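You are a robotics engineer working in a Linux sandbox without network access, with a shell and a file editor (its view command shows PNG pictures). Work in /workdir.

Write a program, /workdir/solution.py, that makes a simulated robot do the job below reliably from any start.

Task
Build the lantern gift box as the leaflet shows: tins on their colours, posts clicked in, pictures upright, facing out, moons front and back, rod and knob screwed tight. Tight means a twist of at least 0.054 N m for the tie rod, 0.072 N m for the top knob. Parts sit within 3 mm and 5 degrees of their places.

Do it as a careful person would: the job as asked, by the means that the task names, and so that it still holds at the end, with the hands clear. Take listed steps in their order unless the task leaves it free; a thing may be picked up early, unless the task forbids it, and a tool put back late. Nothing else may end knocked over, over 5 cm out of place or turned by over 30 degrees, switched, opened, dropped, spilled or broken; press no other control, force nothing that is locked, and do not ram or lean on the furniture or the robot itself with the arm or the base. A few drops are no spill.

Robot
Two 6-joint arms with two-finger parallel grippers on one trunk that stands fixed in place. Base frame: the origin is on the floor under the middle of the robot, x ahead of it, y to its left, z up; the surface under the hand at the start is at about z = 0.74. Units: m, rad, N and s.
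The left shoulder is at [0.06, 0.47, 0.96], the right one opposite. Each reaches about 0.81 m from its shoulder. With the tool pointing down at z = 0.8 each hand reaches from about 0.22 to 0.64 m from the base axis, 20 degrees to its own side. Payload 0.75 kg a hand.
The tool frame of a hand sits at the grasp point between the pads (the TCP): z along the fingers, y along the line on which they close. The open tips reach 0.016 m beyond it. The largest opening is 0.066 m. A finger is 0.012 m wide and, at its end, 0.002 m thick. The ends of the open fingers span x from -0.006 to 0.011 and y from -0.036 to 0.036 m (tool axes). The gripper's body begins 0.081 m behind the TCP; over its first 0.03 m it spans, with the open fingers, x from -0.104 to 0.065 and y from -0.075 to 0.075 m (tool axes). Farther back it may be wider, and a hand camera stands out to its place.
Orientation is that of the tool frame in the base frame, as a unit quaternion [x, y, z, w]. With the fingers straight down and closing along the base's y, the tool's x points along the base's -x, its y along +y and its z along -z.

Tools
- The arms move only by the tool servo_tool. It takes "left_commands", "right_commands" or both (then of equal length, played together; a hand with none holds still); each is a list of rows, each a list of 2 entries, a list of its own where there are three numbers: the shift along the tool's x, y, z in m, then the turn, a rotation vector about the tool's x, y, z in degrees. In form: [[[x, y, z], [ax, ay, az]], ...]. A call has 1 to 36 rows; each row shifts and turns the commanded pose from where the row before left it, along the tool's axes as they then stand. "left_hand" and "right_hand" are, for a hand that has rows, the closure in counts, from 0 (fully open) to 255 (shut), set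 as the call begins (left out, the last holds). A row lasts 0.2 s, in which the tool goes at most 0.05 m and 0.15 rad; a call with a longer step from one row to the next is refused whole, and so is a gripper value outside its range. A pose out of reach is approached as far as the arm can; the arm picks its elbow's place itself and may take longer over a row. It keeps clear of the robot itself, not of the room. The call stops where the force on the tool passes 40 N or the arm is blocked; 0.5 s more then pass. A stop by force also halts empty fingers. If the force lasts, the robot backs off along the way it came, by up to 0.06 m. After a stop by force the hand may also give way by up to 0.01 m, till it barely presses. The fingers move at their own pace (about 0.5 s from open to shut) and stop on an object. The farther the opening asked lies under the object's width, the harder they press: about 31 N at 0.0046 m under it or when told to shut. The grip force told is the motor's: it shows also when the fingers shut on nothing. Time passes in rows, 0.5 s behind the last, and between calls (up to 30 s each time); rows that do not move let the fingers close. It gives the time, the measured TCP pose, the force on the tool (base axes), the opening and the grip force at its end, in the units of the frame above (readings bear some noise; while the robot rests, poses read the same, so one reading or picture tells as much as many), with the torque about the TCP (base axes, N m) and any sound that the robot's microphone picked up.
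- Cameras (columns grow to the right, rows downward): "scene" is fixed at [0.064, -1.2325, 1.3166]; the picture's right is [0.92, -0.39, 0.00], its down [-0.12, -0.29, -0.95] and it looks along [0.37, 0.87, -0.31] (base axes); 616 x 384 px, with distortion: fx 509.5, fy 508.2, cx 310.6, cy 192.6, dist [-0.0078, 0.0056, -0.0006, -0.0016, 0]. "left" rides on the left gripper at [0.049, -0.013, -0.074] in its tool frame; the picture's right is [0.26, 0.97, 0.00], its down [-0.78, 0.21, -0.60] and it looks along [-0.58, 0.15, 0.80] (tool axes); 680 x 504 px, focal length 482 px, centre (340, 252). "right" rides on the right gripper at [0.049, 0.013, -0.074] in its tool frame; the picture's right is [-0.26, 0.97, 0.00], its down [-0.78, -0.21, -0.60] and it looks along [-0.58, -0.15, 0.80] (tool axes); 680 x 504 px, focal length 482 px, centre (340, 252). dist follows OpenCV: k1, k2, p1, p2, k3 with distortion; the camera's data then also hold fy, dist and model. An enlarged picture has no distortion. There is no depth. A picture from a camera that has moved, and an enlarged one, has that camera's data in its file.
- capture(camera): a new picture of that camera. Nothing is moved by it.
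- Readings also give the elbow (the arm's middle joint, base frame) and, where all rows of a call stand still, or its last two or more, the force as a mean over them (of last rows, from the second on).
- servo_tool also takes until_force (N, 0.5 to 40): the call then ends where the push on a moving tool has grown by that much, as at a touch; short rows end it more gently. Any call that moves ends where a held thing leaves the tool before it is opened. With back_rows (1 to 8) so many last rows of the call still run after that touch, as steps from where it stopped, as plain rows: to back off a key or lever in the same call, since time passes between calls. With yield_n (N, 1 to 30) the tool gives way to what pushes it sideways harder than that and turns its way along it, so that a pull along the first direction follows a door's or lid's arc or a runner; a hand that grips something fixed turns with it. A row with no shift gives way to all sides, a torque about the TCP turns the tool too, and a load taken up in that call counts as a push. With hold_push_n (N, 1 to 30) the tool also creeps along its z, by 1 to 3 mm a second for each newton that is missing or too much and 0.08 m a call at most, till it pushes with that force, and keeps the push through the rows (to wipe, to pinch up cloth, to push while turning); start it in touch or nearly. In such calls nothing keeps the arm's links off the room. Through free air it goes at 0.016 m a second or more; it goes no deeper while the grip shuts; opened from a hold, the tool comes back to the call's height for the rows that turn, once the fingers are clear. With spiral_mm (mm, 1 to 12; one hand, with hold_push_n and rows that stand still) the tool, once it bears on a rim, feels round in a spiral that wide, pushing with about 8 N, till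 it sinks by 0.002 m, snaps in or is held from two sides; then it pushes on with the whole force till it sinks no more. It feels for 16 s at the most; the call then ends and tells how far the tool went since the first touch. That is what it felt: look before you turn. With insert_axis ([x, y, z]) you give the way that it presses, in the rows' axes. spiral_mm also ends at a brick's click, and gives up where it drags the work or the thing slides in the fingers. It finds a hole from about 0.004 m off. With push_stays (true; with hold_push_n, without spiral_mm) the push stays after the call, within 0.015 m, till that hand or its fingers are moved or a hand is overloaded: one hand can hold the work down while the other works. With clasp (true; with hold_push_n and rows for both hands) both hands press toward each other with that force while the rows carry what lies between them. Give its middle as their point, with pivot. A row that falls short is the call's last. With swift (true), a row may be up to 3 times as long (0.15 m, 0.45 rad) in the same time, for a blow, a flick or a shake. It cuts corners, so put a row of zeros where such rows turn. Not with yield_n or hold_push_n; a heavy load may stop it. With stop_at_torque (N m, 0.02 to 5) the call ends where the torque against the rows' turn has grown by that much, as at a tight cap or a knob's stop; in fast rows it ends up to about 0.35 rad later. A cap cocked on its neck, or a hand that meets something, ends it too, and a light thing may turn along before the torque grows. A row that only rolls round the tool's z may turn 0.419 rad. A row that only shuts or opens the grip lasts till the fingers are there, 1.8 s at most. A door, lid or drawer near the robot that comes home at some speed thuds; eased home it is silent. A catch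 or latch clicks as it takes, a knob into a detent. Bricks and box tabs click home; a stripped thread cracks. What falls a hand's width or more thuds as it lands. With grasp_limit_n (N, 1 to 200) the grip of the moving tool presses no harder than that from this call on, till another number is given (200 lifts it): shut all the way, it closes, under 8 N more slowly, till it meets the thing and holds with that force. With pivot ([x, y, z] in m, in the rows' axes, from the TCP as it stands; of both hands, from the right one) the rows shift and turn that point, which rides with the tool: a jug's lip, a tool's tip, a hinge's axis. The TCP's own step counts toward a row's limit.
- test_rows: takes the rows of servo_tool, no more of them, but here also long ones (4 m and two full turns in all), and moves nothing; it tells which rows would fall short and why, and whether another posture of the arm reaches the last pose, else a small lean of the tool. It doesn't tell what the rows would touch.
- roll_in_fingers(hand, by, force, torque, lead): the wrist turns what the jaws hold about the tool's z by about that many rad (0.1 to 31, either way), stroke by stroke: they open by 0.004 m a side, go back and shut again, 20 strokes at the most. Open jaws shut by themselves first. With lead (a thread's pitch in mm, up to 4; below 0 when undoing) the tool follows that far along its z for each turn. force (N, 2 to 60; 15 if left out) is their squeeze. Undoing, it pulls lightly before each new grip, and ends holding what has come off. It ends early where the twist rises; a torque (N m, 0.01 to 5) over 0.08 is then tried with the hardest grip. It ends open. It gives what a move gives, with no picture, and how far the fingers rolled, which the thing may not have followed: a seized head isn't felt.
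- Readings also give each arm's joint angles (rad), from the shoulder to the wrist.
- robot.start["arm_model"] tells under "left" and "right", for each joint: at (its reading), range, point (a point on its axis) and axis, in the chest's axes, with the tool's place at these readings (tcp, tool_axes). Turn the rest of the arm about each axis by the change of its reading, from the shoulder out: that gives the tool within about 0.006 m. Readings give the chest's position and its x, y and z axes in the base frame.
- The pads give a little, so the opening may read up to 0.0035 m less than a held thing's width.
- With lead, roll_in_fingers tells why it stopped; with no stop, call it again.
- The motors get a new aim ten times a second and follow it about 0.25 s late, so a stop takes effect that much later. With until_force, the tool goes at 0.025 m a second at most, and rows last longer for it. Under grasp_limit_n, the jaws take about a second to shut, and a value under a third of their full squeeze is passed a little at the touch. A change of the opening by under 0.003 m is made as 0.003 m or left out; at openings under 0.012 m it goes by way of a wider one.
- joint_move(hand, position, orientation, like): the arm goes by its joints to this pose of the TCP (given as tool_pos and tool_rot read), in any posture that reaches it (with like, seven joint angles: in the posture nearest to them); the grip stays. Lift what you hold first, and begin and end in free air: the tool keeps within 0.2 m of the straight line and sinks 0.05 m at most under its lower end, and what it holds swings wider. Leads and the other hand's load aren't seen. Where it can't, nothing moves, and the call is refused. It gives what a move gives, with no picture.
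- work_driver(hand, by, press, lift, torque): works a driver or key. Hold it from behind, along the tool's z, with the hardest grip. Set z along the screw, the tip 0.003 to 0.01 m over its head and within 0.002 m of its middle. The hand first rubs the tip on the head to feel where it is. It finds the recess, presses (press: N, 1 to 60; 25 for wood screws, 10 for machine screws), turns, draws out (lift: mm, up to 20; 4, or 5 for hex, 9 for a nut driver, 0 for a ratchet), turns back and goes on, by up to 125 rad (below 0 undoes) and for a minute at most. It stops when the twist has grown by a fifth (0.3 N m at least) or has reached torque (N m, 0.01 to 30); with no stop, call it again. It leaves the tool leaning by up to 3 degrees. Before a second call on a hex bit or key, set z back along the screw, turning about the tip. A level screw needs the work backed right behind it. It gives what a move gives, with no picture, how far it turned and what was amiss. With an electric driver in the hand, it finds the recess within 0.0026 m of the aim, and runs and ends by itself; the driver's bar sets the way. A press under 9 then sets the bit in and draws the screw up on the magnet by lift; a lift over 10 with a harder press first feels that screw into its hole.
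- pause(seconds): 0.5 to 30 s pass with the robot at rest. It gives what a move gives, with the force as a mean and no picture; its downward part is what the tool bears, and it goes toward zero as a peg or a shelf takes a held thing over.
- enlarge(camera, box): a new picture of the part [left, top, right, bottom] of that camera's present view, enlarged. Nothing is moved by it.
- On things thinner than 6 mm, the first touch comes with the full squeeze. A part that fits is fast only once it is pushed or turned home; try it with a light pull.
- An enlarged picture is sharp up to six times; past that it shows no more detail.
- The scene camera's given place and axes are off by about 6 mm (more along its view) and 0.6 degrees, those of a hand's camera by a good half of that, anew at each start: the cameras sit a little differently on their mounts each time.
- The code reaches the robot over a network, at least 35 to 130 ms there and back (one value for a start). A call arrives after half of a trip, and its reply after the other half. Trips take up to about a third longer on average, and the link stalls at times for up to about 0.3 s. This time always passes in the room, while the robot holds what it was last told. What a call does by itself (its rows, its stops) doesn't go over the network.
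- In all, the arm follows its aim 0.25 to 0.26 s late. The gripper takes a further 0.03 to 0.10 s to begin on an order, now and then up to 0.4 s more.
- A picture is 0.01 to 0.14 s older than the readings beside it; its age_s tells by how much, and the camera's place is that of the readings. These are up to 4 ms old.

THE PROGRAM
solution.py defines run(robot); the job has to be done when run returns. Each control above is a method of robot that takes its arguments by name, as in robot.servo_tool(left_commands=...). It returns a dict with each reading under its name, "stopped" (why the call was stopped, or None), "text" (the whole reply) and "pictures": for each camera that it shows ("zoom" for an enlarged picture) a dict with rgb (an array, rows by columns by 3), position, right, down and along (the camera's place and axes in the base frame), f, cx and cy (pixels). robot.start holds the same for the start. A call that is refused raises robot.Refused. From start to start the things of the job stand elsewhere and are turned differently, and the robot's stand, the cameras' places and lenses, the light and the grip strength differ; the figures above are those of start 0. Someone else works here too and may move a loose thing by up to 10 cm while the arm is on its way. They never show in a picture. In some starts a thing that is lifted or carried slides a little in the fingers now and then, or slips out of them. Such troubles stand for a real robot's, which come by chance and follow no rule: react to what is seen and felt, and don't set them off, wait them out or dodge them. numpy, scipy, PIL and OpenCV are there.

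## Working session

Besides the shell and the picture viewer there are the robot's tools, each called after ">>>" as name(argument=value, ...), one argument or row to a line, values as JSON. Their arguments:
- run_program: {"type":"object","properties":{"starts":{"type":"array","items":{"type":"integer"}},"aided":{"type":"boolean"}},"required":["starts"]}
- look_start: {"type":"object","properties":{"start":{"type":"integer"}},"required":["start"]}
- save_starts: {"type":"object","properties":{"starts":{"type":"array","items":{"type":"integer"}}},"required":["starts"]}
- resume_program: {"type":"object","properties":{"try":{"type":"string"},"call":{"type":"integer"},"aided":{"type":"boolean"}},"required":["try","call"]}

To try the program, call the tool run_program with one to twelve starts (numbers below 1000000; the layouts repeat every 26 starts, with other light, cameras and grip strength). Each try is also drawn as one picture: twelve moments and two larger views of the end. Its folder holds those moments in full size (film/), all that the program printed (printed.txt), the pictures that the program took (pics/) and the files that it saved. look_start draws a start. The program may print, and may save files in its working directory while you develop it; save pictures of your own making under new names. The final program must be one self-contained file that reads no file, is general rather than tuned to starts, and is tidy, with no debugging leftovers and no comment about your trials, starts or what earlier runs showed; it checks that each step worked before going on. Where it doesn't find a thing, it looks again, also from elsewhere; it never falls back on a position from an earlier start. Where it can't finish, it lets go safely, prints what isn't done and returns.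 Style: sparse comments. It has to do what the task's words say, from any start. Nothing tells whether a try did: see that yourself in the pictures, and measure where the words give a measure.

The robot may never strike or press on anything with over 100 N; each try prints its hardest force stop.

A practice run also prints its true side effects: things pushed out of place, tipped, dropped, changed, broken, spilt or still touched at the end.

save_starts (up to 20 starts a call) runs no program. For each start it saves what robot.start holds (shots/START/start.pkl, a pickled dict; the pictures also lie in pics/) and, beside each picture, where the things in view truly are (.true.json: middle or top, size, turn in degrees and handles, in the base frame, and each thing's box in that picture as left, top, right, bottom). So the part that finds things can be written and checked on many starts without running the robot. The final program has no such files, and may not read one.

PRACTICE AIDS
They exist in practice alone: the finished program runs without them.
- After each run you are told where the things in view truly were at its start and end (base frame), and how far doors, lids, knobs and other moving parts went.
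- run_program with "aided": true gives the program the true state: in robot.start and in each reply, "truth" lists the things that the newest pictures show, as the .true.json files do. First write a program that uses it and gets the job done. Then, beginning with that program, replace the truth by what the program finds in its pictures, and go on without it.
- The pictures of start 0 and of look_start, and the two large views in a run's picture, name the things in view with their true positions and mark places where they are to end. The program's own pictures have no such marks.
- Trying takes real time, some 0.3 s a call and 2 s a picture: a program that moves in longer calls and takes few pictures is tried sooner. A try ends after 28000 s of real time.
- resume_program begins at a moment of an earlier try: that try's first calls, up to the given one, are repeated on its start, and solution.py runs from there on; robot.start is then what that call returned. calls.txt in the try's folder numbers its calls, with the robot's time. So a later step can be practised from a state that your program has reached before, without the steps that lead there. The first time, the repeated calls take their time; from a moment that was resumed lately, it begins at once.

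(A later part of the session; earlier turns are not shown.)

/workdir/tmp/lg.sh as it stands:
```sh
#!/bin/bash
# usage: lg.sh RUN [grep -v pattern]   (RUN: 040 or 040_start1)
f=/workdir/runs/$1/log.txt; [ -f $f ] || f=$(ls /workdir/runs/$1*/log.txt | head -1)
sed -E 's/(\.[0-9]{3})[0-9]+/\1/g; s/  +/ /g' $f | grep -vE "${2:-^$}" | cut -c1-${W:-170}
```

```bash
cd /workdir && W=200 tmp/lg.sh 049_start29 'viewpoint|^ \[|SAVED|candidate' | sed -n '/STEP 3/,/find_part/p'; W=200 tmp/lg.sh 049_start57 'viewpoint|^ \[|SAVED|candidate' | sed -n '/STEP 3/,$p' | head -30
```

```text
[35] STEP 3 the base
[35] hold right [-28.2 0. 35.46] [ 0.17 0. -0.98]
[38] confirm base (434, 0.997) [ 0.32 0.52 -0.1 0.04 0.05 0.07]
[39] settle 1 [ 0.92 1.38 -0.04] [ 0.11 -0.55 0.32]
[40] settle 0 [-0.67 0.52 0.56] [-0.16 0.29 0.24]
[41] pinch 0.016 [-1.62 -0.68 3.19]
[42] dragged None [-1. -9.9 2.1] [ 7.22 -7.11 -3.11 0.65 0.41 0.87]
[45] settle 3 [-1.87 3.03 -0.03] [ 0.16 -0.14 0.32]
[51] sight right base 591 1.0 [ 5.78 11.25 0.97 -0.01 -0.19 0.81]
[53] sight right base 616 0.99 [-0.67 0.83 0.1 0.3 0.04 0.09]
[56] sight left base 520 1.0 [-0.91 -0.49 -0.8 -0.1 -0.05 -0.01]
[58] sight left base 655 1.0 [-0.54 0.09 0.25 0.19 -0.15 -0.13]
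[58] bench [266.01 8.94 742.82] 91.134
[58] hold right [28.2 -0. 35.46] [-0.17 0. -0.98]
[62] confirm base (438, 0.993) [ 1.15 0.21 1.15 0.08 -0.16 0.01]
[64] settle 2 [ 1.86 0.09 -0.34] [-0.08 0.05 0.1 ]
[65] settle 0 [ 0.57 -1.39 0.19] [-0.07 0.04 0.05]
[66] pinch 0.016 [3.02 7. 5.69]
[67] dragged None [ 0. 13.1 6.6] [ 5.18 -14.88 -1.44 -0.02 0.15 -1.22]
[70] settle 3 [14.71 -6.71 -0.35] [-0.17 -0.12 -1.92]
[76] sight right base 678 0.99 [-2.57 -4.43 0.21 -0.08 -0.11 -0.31]
[78] sight right base 633 1.0 [ 0.01 0.77 -0.19 0.24 0.06 0.05]
[81] sight left base 706 0.99 [ 0.13 -0.12 0.27 -0.12 -0.05 -0.05]
[83] sight left base 648 0.99 [-0.36 0.05 -0.56 0.32 -0.13 -0.13]
[83] bench [298.07 -7.99 742.79] 87.765
[83] hold right [28.2 -0. 35.46] [-0.17 0. -0.98]
[87] confirm base (447, 1.0) [ 1.38 0.32 0.87 0.21 -0.24 -0.01]
[92] settle 5 [0.41 0.04 2.02] [ 0.07 -0.17 0.06]
[94] settle 1 [0.31 0.99 1.2 ] [ 0.38 0.27 -0.22]
[95] pinch 0.016 [0.88 3.6 4.27]
[96] dragged None [ -0.9 -14. 2.3] [-6.87 14.91 -0.56 -0.34 -0.26 1.65]
[99] settle 3 [-6.79 3.67 -0.37] [ 0.22 -0.06 1.06]
[105] sight right base 570 1.0 [ 0.75 6.69 0.17 -0.03 -0.12 0.9 ]
[107] sight right base 646 0.99 [ 0.15 0.37 -0.13 0.12 0.03 0.13]
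[110] sight left base 513 1.0 [ 0.11 -0.22 -0.5 -0.09 -0.05 -0. ]
[112] sight left base 660 0.99 [-0.11 0.09 0.25 0.13 -0.1 -0.09]
[112] bench [267.03 6. 742.6 ] 92.004
[112] STEP 4 the orange tin
[112] choose tin (-34, 7.0, 173) pick z [ 0.04 -0.07 -1. ] at [ 0. 0. 62.]
[115] rack 0 (864, 0.714) [ 0.45 -0.22 0.11 -0.01 0.02 0.11]
[115] confirm tin (125, 0.706) [-0.02 0.44 0.71 0.2 0.04 0. ]
[118] settle 3 [-0.19 -0.09 0.12] [ 0.05 -0.01 -0.03]
[119] settle 0 [1.05 0.47 0.46] [ 0.27 -0.01 0.32]
[120] gripped 38.4 [-0.4 -0.33 0.38 0.27 -0.24 0.45]
[121] lean toward [-0.73 0.68 0. ]
[125] watch tin [(35, 0.251), (81, 0.228), (298, 0.937), (136, 0.978)] 0 [1.18, 1.15, 1.13] [ 0.17 0.13 -0.69 0.1 1.25 -0.01] [ 0.71 0.6 0.67 0.04 -0.08 -0.03]
[129] settle 3 [-2.55 3.13 -2.2 ] [ 0.77 0.16 -0.24]
[130] push [-4.5 0. -4. 0. 10. 0. ] [0. 0. 0.] -> [ 0.64 -0.09 -8.91 0.08 9.1 0.21] [-5. 5.8 29.3]
[131] push [ 0. 0. -4.5 0. 10. 0. ] [ 1.2 0. -1.5] -> [ 21.85 -5.11 -26.56 -0.93 5.68 0.53] [-2.9 9.8 20.2]
[135] watch tin [(30, 0.280), (63, 0.186), (277, 0.879), (133, 0.585)] 1 [0.91, 0.95, 0.89] [ 9.21 -0.05 0.35 0.3 -2.57 -0.03] [-0.52 -0.29 -0.28 0.13 -0.07 0.1 ]
[136] settle 0 [ 0.67 -0.8 0.99] [ 0.12 -0.21 -0.01]
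[137] push [-4.5 0. -4. 0. 10. 0. ] [0. 0. 0.] -> [-5.13 0.9 -2.05 0.26 10.28 -0.17] [ 0.3 -0.7 1.8]
[138] push [ 0. 0. -4.5 0. 10. 0. ] [ 1.2 0. -1.5] -> [ 5.76 0.71 -7.95 0.01 8.95 0.25] [0.5 0.6 1.2]
[139] push [ 0. 0. -8. 0. -2. 0.] [ 0.8 0. -3. ] -> [ 7.22 1.29 -11.79 0.25 -3.14 0.11] [-4.1 6.6 0.8]
[143] watch tin [(19, 0.136), (72, 0.186), (301, 0.977), (146, 0.657)] 0 [1.02, 0.95, 0.86] [ 0.09 -0.03 0.13 0.29 0.72 -0.03] [ 0.14 -0.6 0.54 0.04 -0.07 0.04]
[145] settle 1 [ 0.1 -0.65 0.43] [-0.36 0.09 0.11]
[146] push [-4.5 0. -4. 0. 10. 0. ] [0. 0. 0.] -> [-5.91 -0.59 -2.67 0.12 10.33 0.05] [0.6 0.2 1.8]
[147] push [ 0. 0. -4.5 0. 10. 0. ] [ 1.2 0. -1.5] -> [ 5.32 -0.92 -8.54 -0.33 9.18 0.43] [ 1.8 -1.9 1.6]
[148] push [ 0. 0. -8. 0. -2. 0.] [ 0.8 0. -3. ] -> [ 6.19 -1.67 -12.08 -0.03 -3.28 0.46] [-3.1 6.5 0.5]
[149] push [ 0. 0. -14. 0. 0. 0.] [ 0. 0. -2.] -> [ 1.51 -0.73 -16.9 -0.18 -0.53 0.21] [ 4.5 -6.9 -3.6]
[151] watch tin [(24, 0.258), (92, 0.259), (277, 0.935), (133, 0.661)] 1 [1.04, 1.06, 1.03] [ 0.99 0.01 7.06 0.34 1.09 -0.03] [-0.3 0.41 0.23 0.07 -0.02 -0.13]
[151] seen [ 0.06 -1.19 -10.18 -0.29 0.6 0.36]
[151] RETRY a tin doesn't sink into its well ['place_tin:1871']
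[154] spot [0.29 0.28 0.74] -90.0
[157] stood [ 1.63 0.76 -0.42 0.09 -0.03 0.18] [ 0.88 -0.34 2.01]
[160] settle 0 [ 0.47 -0.52 1.35] [ 0.1 -0.41 -0.37]
[161] RETRY the tin slipped from the fingers ['place_tin:1865', 'hold:1769', 'regrip:1799', 'grip:938', 'send:853', 'call:844']
[169] sight left rack 980 0.74 [ 1.31 1.99 -0.42 0.04 -0.07 4.84]
[171] rack 0 (1043, 0.754) [-0.04 0.65 0.31 0.02 0.03 0.05]
[171] confirm tin (39, 0.189) [-7.81 -0.1 -0.21 0.09 -0.22 -0. ]
[171] RETRY the tin isn't where it was ['recover:2180', 'find_part:1503', 'confirm:1470']
[35] STEP 3 the base
[35] hold right [-33.19 0. 34.86] [ 0.5 0. -0.87]
[38] confirm base (5, 0.012) [ 6.28 3.53 0.08 0.04 -0.06 -0.48]
[38] RETRY the base isn't where it was ['place_base:1692', 'slide:1642', 'confirm:1470']
[43] sight right base 406 0.92 [-2.67 0. -0.11 0.1 0.15 -0.38]
[43] hold right [-33.19 0. 34.86] [ 0.5 0. -0.87]
[46] confirm base (376, 1.0) [-1.08 1.22 -0.17 -0.05 0.14 0.02]
[47] settle 1 [0.38 0.54 1.82] [-0. -0.25 -0.02]
[48] settle 0 [ 0.09 0.12 -0.15] [-0.12 -0.3 0.17]
[49] pinch 0.016 [-0.88 -0.89 4.48]
[49] RETRY the right arm can't reach there ['place_base:1692', 'slide:1652', 'solve:825']
[53] hold right [-33.19 0. 34.86] [ 0.5 0. -0.87]
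[56] confirm base (385, 1.0) [-2.03 0.44 -0.37 -0.01 0.11 0.01]
[58] settle 2 [-0.82 0.19 -0.48] [ 0.02 0.27 -0.09]
[60] settle 1 [ 0.61 0.15 -0.58] [ 0.08 -0.18 -0.13]
[61] pinch 0.017 [ 4.91 6.23 -0.39]
[61] RETRY the right arm can't reach there ['place_base:1692', 'slide:1652', 'solve:825']
[65] hold right [-33.19 0. 34.86] [ 0.5 0. -0.87]
[68] confirm base (376, 0.997) [-2.37 0.39 -0.16 -0.08 0.14 -0.04]
[70] settle 2 [0.37 0.12 0.54] [ 0.09 -0.04 -0.15]
[71] settle 0 [-1.03 -0.12 -0.84] [0. 0.18 0.13]
[72] pinch 0.017 [0.93 0.39 4.31]
[72] RETRY the right arm can't reach there ['place_base:1692', 'slide:1652', 'solve:825']
[76] hold right [-33.19 0. 34.86] [ 0.5 0. -0.87]
[79] confirm base (385, 1.0) [-3.06 -0.44 -0.23 -0.08 0.12 0.09]
[81] settle 2 [-0.84 1.29 0.24] [ 0.31 -0.09 0.29]
[83] settle 1 [-0.62 -0.21 -1.33] [-0.09 0.15 0. ]
[84] pinch 0.017 [-8.78 -9.8 3.66]
[84] RETRY the right arm can't reach there ['place_base:1692', 'slide:1652', 'solve:825']
[88] hold right [-33.19 0. 34.86] [ 0.5 0. -0.87]
```

```bash
cd /workdir && wc -l src/*.py && cat src/a_geom.py src/b_vision.py
```

```text
   122 src/a_geom.py
   430 src/b_vision.py
   135 src/c_parts.py
   324 src/d_arm.py
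   269 src/e_cell.py
   276 src/f_find.py
   582 src/g_job.py
    83 src/h_run.py
  2221 total
"""Builds the lantern gift box with two soft arms, guided by edge models fitted to the hand cameras' pictures."""
import functools
import itertools

import cv2
import numpy as np
from scipy.spatial import ConvexHull
from scipy.spatial.transform import Rotation

MM = 1e-3
DEG = np.pi / 180
EX, EY, EZ = np.eye(3)


class Trouble(Exception):
    pass


class NoView(Trouble):
    pass


class Missing(Trouble):
    def __init__(self, body, what="isn't where it was"):
        super().__init__(f"the {body.name} {what}")
        self.body = body


# ---------------------------------------------------------------- geometry

def unit(v):
    v = np.asarray(v, float)
    return v / np.maximum(np.linalg.norm(v, axis=-1, keepdims=True), 1e-12)


def norm(v):
    return float(np.linalg.norm(v))


def rot(v):
    return cv2.Rodrigues(np.asarray(v, float))[0]


def rotvec(R):
    return Rotation.from_matrix(R[:3, :3]).as_rotvec()


def frame(p=(0, 0, 0), R=None):
    T = np.eye(4)
    T[:3, 3] = p
    if R is not None:
        T[:3, :3] = R
    return T


def level(x, y, z, yaw=0.0):
    return frame((x, y, z), rot(EZ * yaw))


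def inv(T):
    return frame(-T[:3, :3].T @ T[:3, 3], T[:3, :3].T)


def apply(T, P):
    return np.asarray(P, float) @ T[:3, :3].T + T[:3, 3]


def twist(x):
    return frame(x[:3], rot(x[3:]))


def untwist(T):
    return np.r_[T[:3, 3], rotvec(T)]


def rigid(T):
    return twist(untwist(T))


def shifted(T, d):
    return frame(T[:3, 3] + d, T[:3, :3])


def yaw_of(T):
    return float(np.arctan2(T[1, 0] - T[0, 1], T[0, 0] + T[1, 1]))


def wrap(a, period=2 * np.pi):
    return (a + period / 2) % period - period / 2


def angle(a, b):
    return float(np.arccos(np.clip(unit(a) @ unit(b), -1, 1)))


def swing(a, b):
    """The least rotation that takes direction a to b."""
    return rot(unit(np.cross(a, b)) * angle(a, b))


def turn_about(axis, a, b):
    """The angle about an axis that takes a toward b."""
    return float(np.arctan2(axis @ np.cross(a, b), a @ b - (axis @ a) * (axis @ b)))


def adjoint(T):
    """Carries twists given in the frame T over to the frame that T is given in."""
    R = T[:3, :3]
    return np.block([[R, np.cross(T[:3, 3], R.T).T], [np.zeros((3, 3)), R]])


def spread(shift, turn):
    return np.r_[np.broadcast_to(shift, 3) * MM, np.broadcast_to(turn, 3) * DEG]


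def aim(heading, tilt=0.0, roll=0.0):
    """Tool axes: fingers down, then tilted out toward the heading, then rolled."""
    return rot(EZ * heading) @ rot(-EY * tilt) @ np.diag([-1.0, 1.0, -1.0]) @ rot(EZ * roll)


def blend(A, B, s):
    return frame(A[:3, 3] + s * (B[:3, 3] - A[:3, 3]), A[:3, :3] @ rot(s * rotvec(A[:3, :3].T @ B[:3, :3])))
# ---------------------------------------------------------------- edge models

# Colour contrasts: weights on R, G, B whose sum is higher inside an edge than outside.
ANY = np.zeros(3)
RED = np.array([0.7, -0.7, 0.0])
GOLD = np.array([0.0, 0.7, -0.7])
WARM = np.array([0.7, 0.0, -0.7])
BRIGHT = np.full(3, 0.58)
DARK = -BRIGHT
# Colours by hue, its tolerance and the least saturation.
HUES = {"red": (0, 11, 0.42), "orange": (22, 10, 0.45), "gold": (44, 13, 0.42), "green": (130, 25, 0.3),
        "purple": (275, 30, 0.22), "blue": (219, 18, 0.42)}


class Shape:
    """Convex solids that hide things, and the edges and colours that show in pictures (sizes in mm)."""

    def __init__(self):
        self.solids, self.hulls, self.rows, self.lathes, self.marks = [], [], [], [], []

    def mark(self, colour, points, weight=1.0):
        """Points that show a colour or, with a negative weight, don't."""
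        self.marks.append((colour, np.array(points, float) * MM, weight))
        return self

    def solid(self, points):
        points = np.asarray(points, float) * MM
        hull = ConvexHull(points)
        self.hulls.append(hull)
        planes = np.unique(hull.equations.round(7), axis=0)
        middle = (points.min(0) + points.max(0)) / 2
        self.solids.append((planes, middle, np.linalg.norm(points - middle, axis=1).max()))
        return self

    def samples(self, P, tangent, inward, n1, n2, contrast):
        """An edge shows where just one of the faces n1 and n2 looks at the camera."""
        columns = [P * MM, unit(tangent), unit(inward), unit(n1), unit(n2), contrast]
        self.rows.append(np.hstack([np.broadcast_to(c, P.shape) for c in columns]))

    def line(self, a, b, inward, n1, n2=ANY, contrast=ANY):
        a, b = np.array(a, float), np.array(b, float)
        length = norm(b - a)
        trim = min(1.0, 0.2 * length) / length
        t = np.linspace(trim, 1 - trim, int(np.clip(length / 0.7, 4, 120)))[:, None]
        self.samples(a + t * (b - a), b - a, inward, n1, n2, contrast)

    def outline(self, corners, normal, contrast, hole=False):
        corners = np.array(corners, float)
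        for a, b in zip(corners, np.roll(corners, -1, 0)):
            inward = np.cross(normal, b - a)
            inward *= np.sign(inward @ (corners.mean(0) - a)) * (-1 if hole else 1)
            self.line(a, b, inward, normal, contrast=contrast)

    def circle(self, centre, r, contrast, hole=False, normal=EZ, rim=False):
        t = np.linspace(0, 2 * np.pi, int(np.clip(8 * r, 24, 120)), endpoint=False)
        out = np.c_[np.cos(t), np.sin(t), 0 * t]
        inward = -out - normal if rim else out if hole else -out
        self.samples(centre + r * out, np.cross(EZ, out), inward, normal, out if rim else ANY, contrast)

    def band(self, r, z0, z1):
        t = np.linspace(0, 2 * np.pi, 120, endpoint=False)
        out = np.c_[np.cos(t), np.sin(t), 0 * t]
        for z, inward in ((z0, EZ), (z1, -EZ)):
            self.samples(r * out + EZ * z, np.cross(EZ, out), inward, out, ANY, ANY)
        return self

    def box(self, lo, hi, contrast=None):
        self.solid(list(itertools.product(*zip(lo, hi))))
        if contrast is not None:
            for k, s, t in itertools.product(range(3), (0, 1), (0, 1)):
                i, j = (k + 1) % 3, (k + 2) % 3
                a, b = np.array(lo, float), np.array(hi, float)
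                a[i] = b[i] = (lo, hi)[s][i]
                a[j] = b[j] = (lo, hi)[t][j]
                n1, n2 = np.eye(3)[i] * (2 * s - 1), np.eye(3)[j] * (2 * t - 1)
                self.line(a, b, -n1 - n2, n1, n2, contrast)
        return self

    def lathe(self, profile, contrast=None):
        """A convex body of revolution about z, given as (radius, height) pairs."""
        t = np.arange(16) * np.pi / 8
        self.solid(np.vstack([np.c_[r * np.cos(t), r * np.sin(t), 0 * t + z] for r, z in profile]))
        if contrast is not None:
            self.lathes += [(np.array(a) * MM, np.array(b) * MM, contrast) for a, b in zip(profile, profile[1:])]
        return self

    def edges(self, eye):
        """Rows of point, tangent, inward direction and contrast for the edges that face the eye."""
        if len(self.rows) != 1:
            self.rows = [np.vstack(self.rows + [np.zeros((0, 18))])]
        E = self.rows[0]
        view = unit(eye - E[:, :3])
        d1, d2 = (E[:, 9:12] * view).sum(1), (E[:, 12:15] * view).sum(1)
        flat = ~E[:, 12:15].any(1)
        keep = np.where(flat, d1 > 0.12, (d1 > 0) != (d2 > 0))
        out = [np.c_[E[keep, :9], E[keep, 15:]]]
        for (r0, z0), (r1, z1), contrast in self.lathes:
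            nr, nz = unit([z1 - z0, r0 - r1])
            c = (nr * r0 + nz * (z0 - eye[2])) / (nr * np.hypot(eye[0], eye[1]) + 1e-12)
            if abs(c) < 0.98:
                length = np.hypot(r1 - r0, z1 - z0) / MM
                trim = min(1.0 / length, 0.2)
                t = np.linspace(trim, 1 - trim, int(np.clip(length / 0.7, 4, 150)))[:, None]
                for side in (-1, 1):
                    phi = np.arctan2(eye[1], eye[0]) + side * np.arccos(c)
                    radial = np.array([np.cos(phi), np.sin(phi), 0])
                    a, b = r0 * radial + z0 * EZ, r1 * radial + z1 * EZ
                    rest = np.r_[unit(b - a), -nr * radial - nz * EZ, contrast]
                    out.append(np.c_[a + t * (b - a), np.tile(rest, (len(t), 1))])
        return np.vstack(out)

    def skin(self):
        """Points all over the surface, some 8 mm apart."""
        points = []
        for hull in self.hulls:
            for a, b, c in hull.points[hull.simplices]:
                n = int(max(norm(a - b), norm(b - c), norm(c - a)) / 0.005) + 2
                u, v = (x.ravel() / (n - 1) for x in np.indices((n, n)))
                points.append((a + u[:, None] * (b - a) + v[:, None] * (c - a))[u + v < 1.001])
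        points = np.vstack(points)
        thinned = points[np.unique(points // 0.008, axis=0, return_index=True)[1]]
        return np.vstack([thinned] + [hull.points[hull.vertices] for hull in self.hulls])

    def ball(self):
        points = np.vstack([hull.points for hull in self.hulls])
        middle = (points.min(0) + points.max(0)) / 2
        return middle, np.linalg.norm(points - middle, axis=1).max()

    def gap(self, P, limit):
        """A lower bound for the distance of the points from the solids, up to a limit."""
        for planes, middle, radius in self.solids:
            near = P[((P - middle) ** 2).sum(1) < (radius + max(limit, 0)) ** 2]
            if len(near):
                limit = min(limit, (near @ planes[:, :3].T + planes[:, 3]).max(1).min())
        return limit

    def distances(self, P):
        return np.min([(P @ planes[:, :3].T + planes[:, 3]).max(1) for planes, _, _ in self.solids], 0)

    def hides(self, eye, P, margin):
        hidden = np.zeros(len(P), bool)
        D = P - eye
        length = np.linalg.norm(D, axis=1)
        D = D / length[:, None]
        for planes, middle, radius in self.solids:
            m = middle - eye
            along = np.clip(D @ m, 0, length)
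            near = np.flatnonzero((m @ m - 2 * along * (D @ m) + along ** 2 < (radius + 0.004) ** 2) & ~hidden)
            if len(near):
                slope = D[near] @ planes[:, :3].T
                slope[np.abs(slope) < 1e-9] = 1e-9
                t = (margin - planes[:, :3] @ eye - planes[:, 3]) / slope
                enter = np.where(slope < 0, t, 0.003).max(1)
                leave = np.where(slope > 0, t, np.inf).min(1)
                hidden[near] = enter < np.minimum(leave, length[near] - max(6 * margin, 0))
        return hidden


class Body:
    """A pose, relative to a parent if it has one, and what is to be seen there."""

    def __init__(self, name, shape=None, T=None, parent=None):
        self.name, self.shape, self.parent = name, shape, parent
        self.T = np.eye(4) if T is None else T

    @property
    def pose(self):
        return self.T if self.parent is None else self.parent.pose @ self.T

    @property
    def place(self):
        return self.pose[:3, 3]

    def attach(self, parent):
        pose = self.pose
        self.parent, self.T = parent, rigid(pose if parent is None else inv(parent.pose) @ pose)

    def rides_on(self, other):
        return self is other or (self.parent is not None and self.parent.rides_on(other))


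class Part(Body):
    """Something to build in. Once taken, it has a grip (the tool's pose on it) and a goal (its pose on the base)."""

    def __init__(self, name, shape, width, slot=None, rack=None):
        self.slot = None if slot is None else frame(np.array(slot) * MM)
        super().__init__(name, shape, self.slot, rack)
        self.width = width * MM
        self.grip = self.goal = self.origin = None
        self.fast, self.turned, self.drags = False, 0.0, []


class View:
    def __init__(self, picture, camera, blockers=()):
        self.camera, self.rgb, self.blockers = camera, picture["rgb"], blockers
        self.image = cv2.GaussianBlur(self.rgb.astype(np.float32), (0, 0), 0.8)
        self.f, self.centre = picture["f"], np.array([picture["cx"], picture["cy"]]) - 0.5
        self.size = np.array(self.rgb.shape[1::-1])

    def project(self, P):
        C = apply(inv(self.camera.pose), P)
        return C[..., :2] / np.maximum(C[..., 2:], 1e-4) * self.f + self.centre

    def inside(self, uv, margin=4):
        return ((uv > margin) & (uv < self.size - margin)).all(-1)

    def ray(self, uv):
        uv = np.asarray(uv, float)
        return np.concatenate([(uv - self.centre) / self.f, np.ones_like(uv[..., :1])], -1) @ self.camera.pose[:3, :3].T

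    def onto(self, uv, z):
        d, eye = self.ray(uv), self.camera.place
        return eye + d * (z - eye[2]) / np.minimum(d[..., 2:], -1e-6)

    def sample(self, uv, image=None):
        uv = uv.astype(np.float32)
        return cv2.remap(self.image if image is None else image, uv[..., 0], uv[..., 1], cv2.INTER_LINEAR, borderMode=cv2.BORDER_REPLICATE)

    def tints(self):
        hue, saturation, value = cv2.cvtColor(self.image / 255, cv2.COLOR_RGB2HSV).transpose(2, 0, 1)
        tints = {name: (np.abs(wrap(hue - h, 360)) < within) & (saturation > least) & (value > 0.12)
                 for name, (h, within, least) in HUES.items()}
        tints.update(dark=value < 0.26, vivid=tints["orange"] | tints["green"] | tints["purple"])
        return {name: tint.astype(np.float32) for name, tint in tints.items()}

    def shows(self, colour, P):
        return self.sample(self.project(P)[None], self.tints[colour])[0]

    def scan(self, marks, scene, stances, places, height):
        """How well colour marks agree with the picture for each stance moved to each place; what is hidden doesn't count."""
        rows, columns = np.mgrid[4:self.size[1]:8, 4:self.size[0]:8]
        free = self.clear(self.onto(np.c_[columns.ravel(), rows.ravel()], height), scene, margin=0.002)
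        free = cv2.resize(free.reshape(rows.shape).astype(np.float32), tuple(self.size))
        free[[0, -1]] = free[:, [0, -1]] = 0
        score = np.zeros((len(stances), len(places)))
        for colour, P, weight in marks:
            vote = weight * free * cv2.GaussianBlur(2 * self.tints[colour] - 1, (0, 0), 2.5)
            for k, T in enumerate(stances):
                score[k] += self.sample(self.project(apply(T, P) + places[:, None]), vote).sum(1)
        return score / sum(abs(weight) * len(P) for _, P, weight in marks)

    def clear(self, P, scene, owner=None, margin=0.0008):
        """Which of these points lie in the picture with nothing before them."""
        free = self.inside(self.project(P))
        for body in [*self.blockers, *scene]:
            i = np.flatnonzero(free)
            if len(i) and body.shape is not None:
                back = inv(body.pose)
                free[i] = ~body.shape.hides(apply(back, self.camera.place), apply(back, P[i]),
                                            -0.00015 if body is owner else margin)
        return free

    def edges(self, body, scene, spacing=4.0):
        """The body's visible edges: points in its own frame, outward picture normals, contrasts."""
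        pose = body.pose
        E = body.shape.edges(apply(inv(pose), self.camera.place))
        P = apply(pose, E[:, :3])
        uv = self.project(P)
        tangent = unit(self.project(P + 1e-4 * E[:, 3:6] @ pose[:3, :3].T) - uv)
        normal = np.c_[-tangent[:, 1], tangent[:, 0]]
        inward = self.project(P + 1e-4 * E[:, 6:9] @ pose[:3, :3].T) - uv
        normal *= np.where((normal * inward).sum(1) > 0, -1, 1)[:, None]
        i = np.flatnonzero(self.inside(uv))
        cells = np.c_[uv[i] // spacing, np.round(normal[i] * 1.2)]
        i = i[np.unique(cells, axis=0, return_index=True)[1]] if len(i) else i
        i = i[self.clear(P[i], scene, body)]
        return E[i, :3], normal[i], E[i, 9:]

    def search(self, uv, normal, contrast, reach):
        """Offsets along the normals to the best edge within reach, and where there is one."""
        step = 0.5 if reach < 7 else 1.0
        t = np.arange(-np.ceil(reach) - 2, np.ceil(reach) + 2.01, step)
        line = uv[:, None] + t[None, :, None] * normal[:, None]
        side = normal[:, None, ::-1] * [-1, 1]
        profile = sum(self.sample(line + s * side) for s in (-1.6, 0, 1.6)) / 3
        k = int(1 / step)
        change, t = profile[:, :-2 * k] - profile[:, 2 * k:], t[k:-k]
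        g = np.where(contrast.any(1)[:, None], (change * contrast[:, None]).sum(2), np.linalg.norm(change, axis=2))
        peak = (g[:, 1:-1] >= g[:, :-2]) & (g[:, 1:-1] > g[:, 2:]) & (g[:, 1:-1] > 4.0)
        score = np.where(peak, np.sqrt(np.abs(g[:, 1:-1])) * np.exp(-0.5 * (t[1:-1] / reach) ** 2), 0)
        best, i = score.argmax(1) + 1, np.arange(len(uv))
        a, b, c = g[i, best - 1], g[i, best], g[i, best + 1]
        return t[best] + 0.5 * step * (a - c) / np.minimum(a - 2 * b + c, -1e-6), peak.any(1)

    def rate(self, bodies, scene, moves, blur):
        """How well the bodies' edges lie on the picture's after each of these moves in the room."""
        rows = [(apply(b.pose, P), n, c) for b in bodies for P, n, c in [self.edges(b, scene, 4.0)]]
        P, normal, contrast = (np.vstack(x)[::1 + sum(len(r[0]) for r in rows) // 400] for x in zip(*rows))
        if not len(P):
            return np.zeros(len(moves))
        uv = self.project(P @ moves[:, :3, :3].transpose(0, 2, 1) + moves[:, None, :3, 3])
        soft = cv2.GaussianBlur(self.image, (0, 0), blur)
        change = self.sample(uv - 1.3 * blur * normal, soft) - self.sample(uv + 1.3 * blur * normal, soft)
        g = np.where(contrast.any(1), np.maximum((change * contrast).sum(2), 0), 0.5 * np.linalg.norm(change, axis=2))
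        return (g / (g + 20)).sum(1)

    def slide(self, bodies, scene, reach, rolls=(0.0,)):
        """The shift (px) and roll about the picture's middle that lay the bodies' edges best on the picture."""
        rows = [(self.project(apply(b.pose, P)), n, c) for b in bodies for P, n, c in [self.edges(b, scene, 6.0)]]
        uv, normal, contrast = (np.vstack(x) for x in zip(*rows))
        if len(uv) < 6:
            return np.zeros(2), 0.0
        k = max(2, int(np.ceil(reach / 24)))
        small = cv2.GaussianBlur(cv2.resize(self.image, None, fx=1 / k, fy=1 / k, interpolation=cv2.INTER_AREA), (0, 0), 0.9)
        r = int(np.ceil(reach / k))
        pad = r + 40
        gx, gy = (np.pad(cv2.Sobel(small, -1, *d) / 4, ((pad, pad), (pad, pad), (0, 0))) for d in ((1, 0), (0, 1)))
        pick = np.linspace(0, len(uv) - 1, min(len(uv), 350)).astype(int)
        offsets = np.arange(-r, r + 1)
        nearness = np.exp(-0.15 * (offsets[:, None] ** 2 + offsets ** 2) / r ** 2)
        best = (-np.inf, np.zeros(2), 0.0)
        for roll in rolls:
            turn = rot(EZ * roll)[:2, :2]
            at = np.round(((uv[pick] - self.centre) @ turn.T + self.centre + 0.5) / k - 0.5).astype(int) + pad
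            total = np.zeros_like(nearness)
            for (x, y), n, c in zip(at, normal[pick] @ turn.T, contrast[pick]):
                window = np.s_[y - r:y + r + 1, x - r:x + r + 1]
                change = -n[0] * gx[window] - n[1] * gy[window]
                if change.shape[:2] == total.shape:
                    g = np.maximum(change @ c, 0) if c.any() else 0.5 * np.linalg.norm(change, axis=2)
                    total += g / (g + 10)
            total *= nearness
            y, x = np.unravel_index(total.argmax(), total.shape)
            if total[y, x] > best[0]:
                best = (total[y, x], np.array([x - r, y - r], float) * k, roll)
        return best[1:]


class Loose:
    """How far a body may be off (mm and degrees along the axes of a pivot frame that rides on it)."""

    def __init__(self, body, shift, turn, pivot=None):
        self.body = body
        self.sigma = spread(shift, turn)
        self.pivot = np.eye(4) if pivot is None else pivot
        self.start = body.T @ self.pivot

    @property
    def offset(self):
        return untwist(inv(self.start) @ self.body.T @ self.pivot)

    def undo(self):
        self.body.T = rigid(self.start @ inv(self.pivot))

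    def hunt(self, views, targets, scene, shift, turn, steps=6, about=(0, 0, 0)):
        """Starts from the pose, of a grid around the present one, that suits the pictures best; tells if that is another."""
        reach = spread(shift, turn)
        grid = np.array(list(itertools.product(*(np.linspace(-1, 1, 2 * steps + 1) if r else [0.0] for r in reach))))
        moves = np.tile(np.eye(4), (len(grid), 1, 1))
        moves[:, :3, 3] = (grid * reach)[:, :3] + np.array(about) * MM
        moves[:, :3, :3] = Rotation.from_rotvec((grid * reach)[:, 3:]).as_matrix()
        pivot = self.body.pose @ self.pivot
        score = 1e-9
        for view in views:
            blur = np.clip(0.45 * reach[:3].max() / steps * view.f / norm(view.camera.place - pivot[:3, 3]), 1.2, 8)
            score = score + view.rate(targets, scene, pivot @ moves @ inv(pivot), blur)
        best = (score * (1 - 0.08 * np.linalg.norm(grid, axis=1))).argmax()
        self.start = self.body.T @ self.pivot @ moves[best]
        self.undo()
        return not np.allclose(moves[best], np.eye(4))


class Fit:
    """Moves the loose bodies and cameras till the targets' edges lie on those in the views."""

    def __init__(self, views, targets, loose, scene, reaches=(8, 5, 3, 2)):
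        self.loose, self.matches = loose, []
        weight = np.concatenate([1 / x.sigma for x in loose])
        self.information = np.diag(weight ** 2)
        for n, reach in enumerate(reaches):
            if n < 2 or n == len(reaches) - 1:
                found = [(v, b) + v.edges(b, scene) for v in views for b in targets]
            self.matches = []
            for view, body, P, normal, contrast in found:
                if len(P):
                    scale = max(1.0, view.f / 480) ** (0.9 if n < len(reaches) - 1 else 0.5)
                    uv = view.project(apply(body.pose, P))
                    offset, ok = view.search(uv, normal, contrast, reach * scale)
                    goal = uv + offset[:, None] * normal
                    self.matches.append((view, body, P[ok], normal[ok], goal[ok], len(P), scale))
            for share in (0.6, 0.35, 0.22, 0.18):
                self.improve(weight, reach * share)

    def improve(self, weight, slack):
        H = np.diag(weight ** 2)
        g = -weight ** 2 * np.concatenate([x.offset for x in self.loose])
        for view, body, P, normal, goal, _, scale in self.matches:
            P = apply(body.pose, P)
            miss = ((goal - view.project(P)) * normal).sum(1)
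            J = self.slope(view, body, P, normal)
            w = 1 / (1 + (miss / (slack * scale)) ** 2) ** 2 / (scale * max(1.0, 2 * slack)) ** 2
            H += J.T @ (J * w[:, None])
            g += J.T @ (w * miss)
        self.information = H
        for x, step in zip(self.loose, np.linalg.solve(H, g).reshape(-1, 6)):
            x.body.T = rigid(x.body.T @ x.pivot @ twist(step) @ inv(x.pivot))

    def slope(self, view, body, P, normal):
        camera = view.camera.pose
        C = apply(inv(camera), P)
        d = np.c_[normal, -(normal * C[:, :2]).sum(1) / C[:, 2]] * view.f / C[:, 2:]
        d, columns = d @ camera[:3, :3].T, []
        for x in self.loose:
            sign = body.rides_on(x.body) - view.camera.rides_on(x.body)
            T = x.body.pose @ x.pivot
            columns.append(sign * np.c_[d @ T[:3, :3], np.cross(P - T[:3, 3], d) @ T[:3, :3]])
        return np.hstack(columns)

    def expected(self, bodies):
        return sum(count for _, body, _, _, _, count, _ in self.matches if body in bodies)

    def support(self, bodies=None, view=None):
        """How many expected edge points were found in place, and their share."""
        hits = total = 0
        for v, b, P, normal, goal, count, scale in self.matches:
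            if (bodies is None or b in bodies) and view in (None, v):
                hits += int((np.abs(((goal - v.project(apply(b.pose, P))) * normal).sum(1)) < 0.9 * scale).sum())
                total += count
        return hits, hits / max(total, 1)

    def covariance(self, body):
        i = 6 * [x.body for x in self.loose].index(body)
        return np.linalg.inv(self.information)[i:i + 6, i:i + 6]

    def undo(self):
        for x in self.loose:
            x.undo()
```

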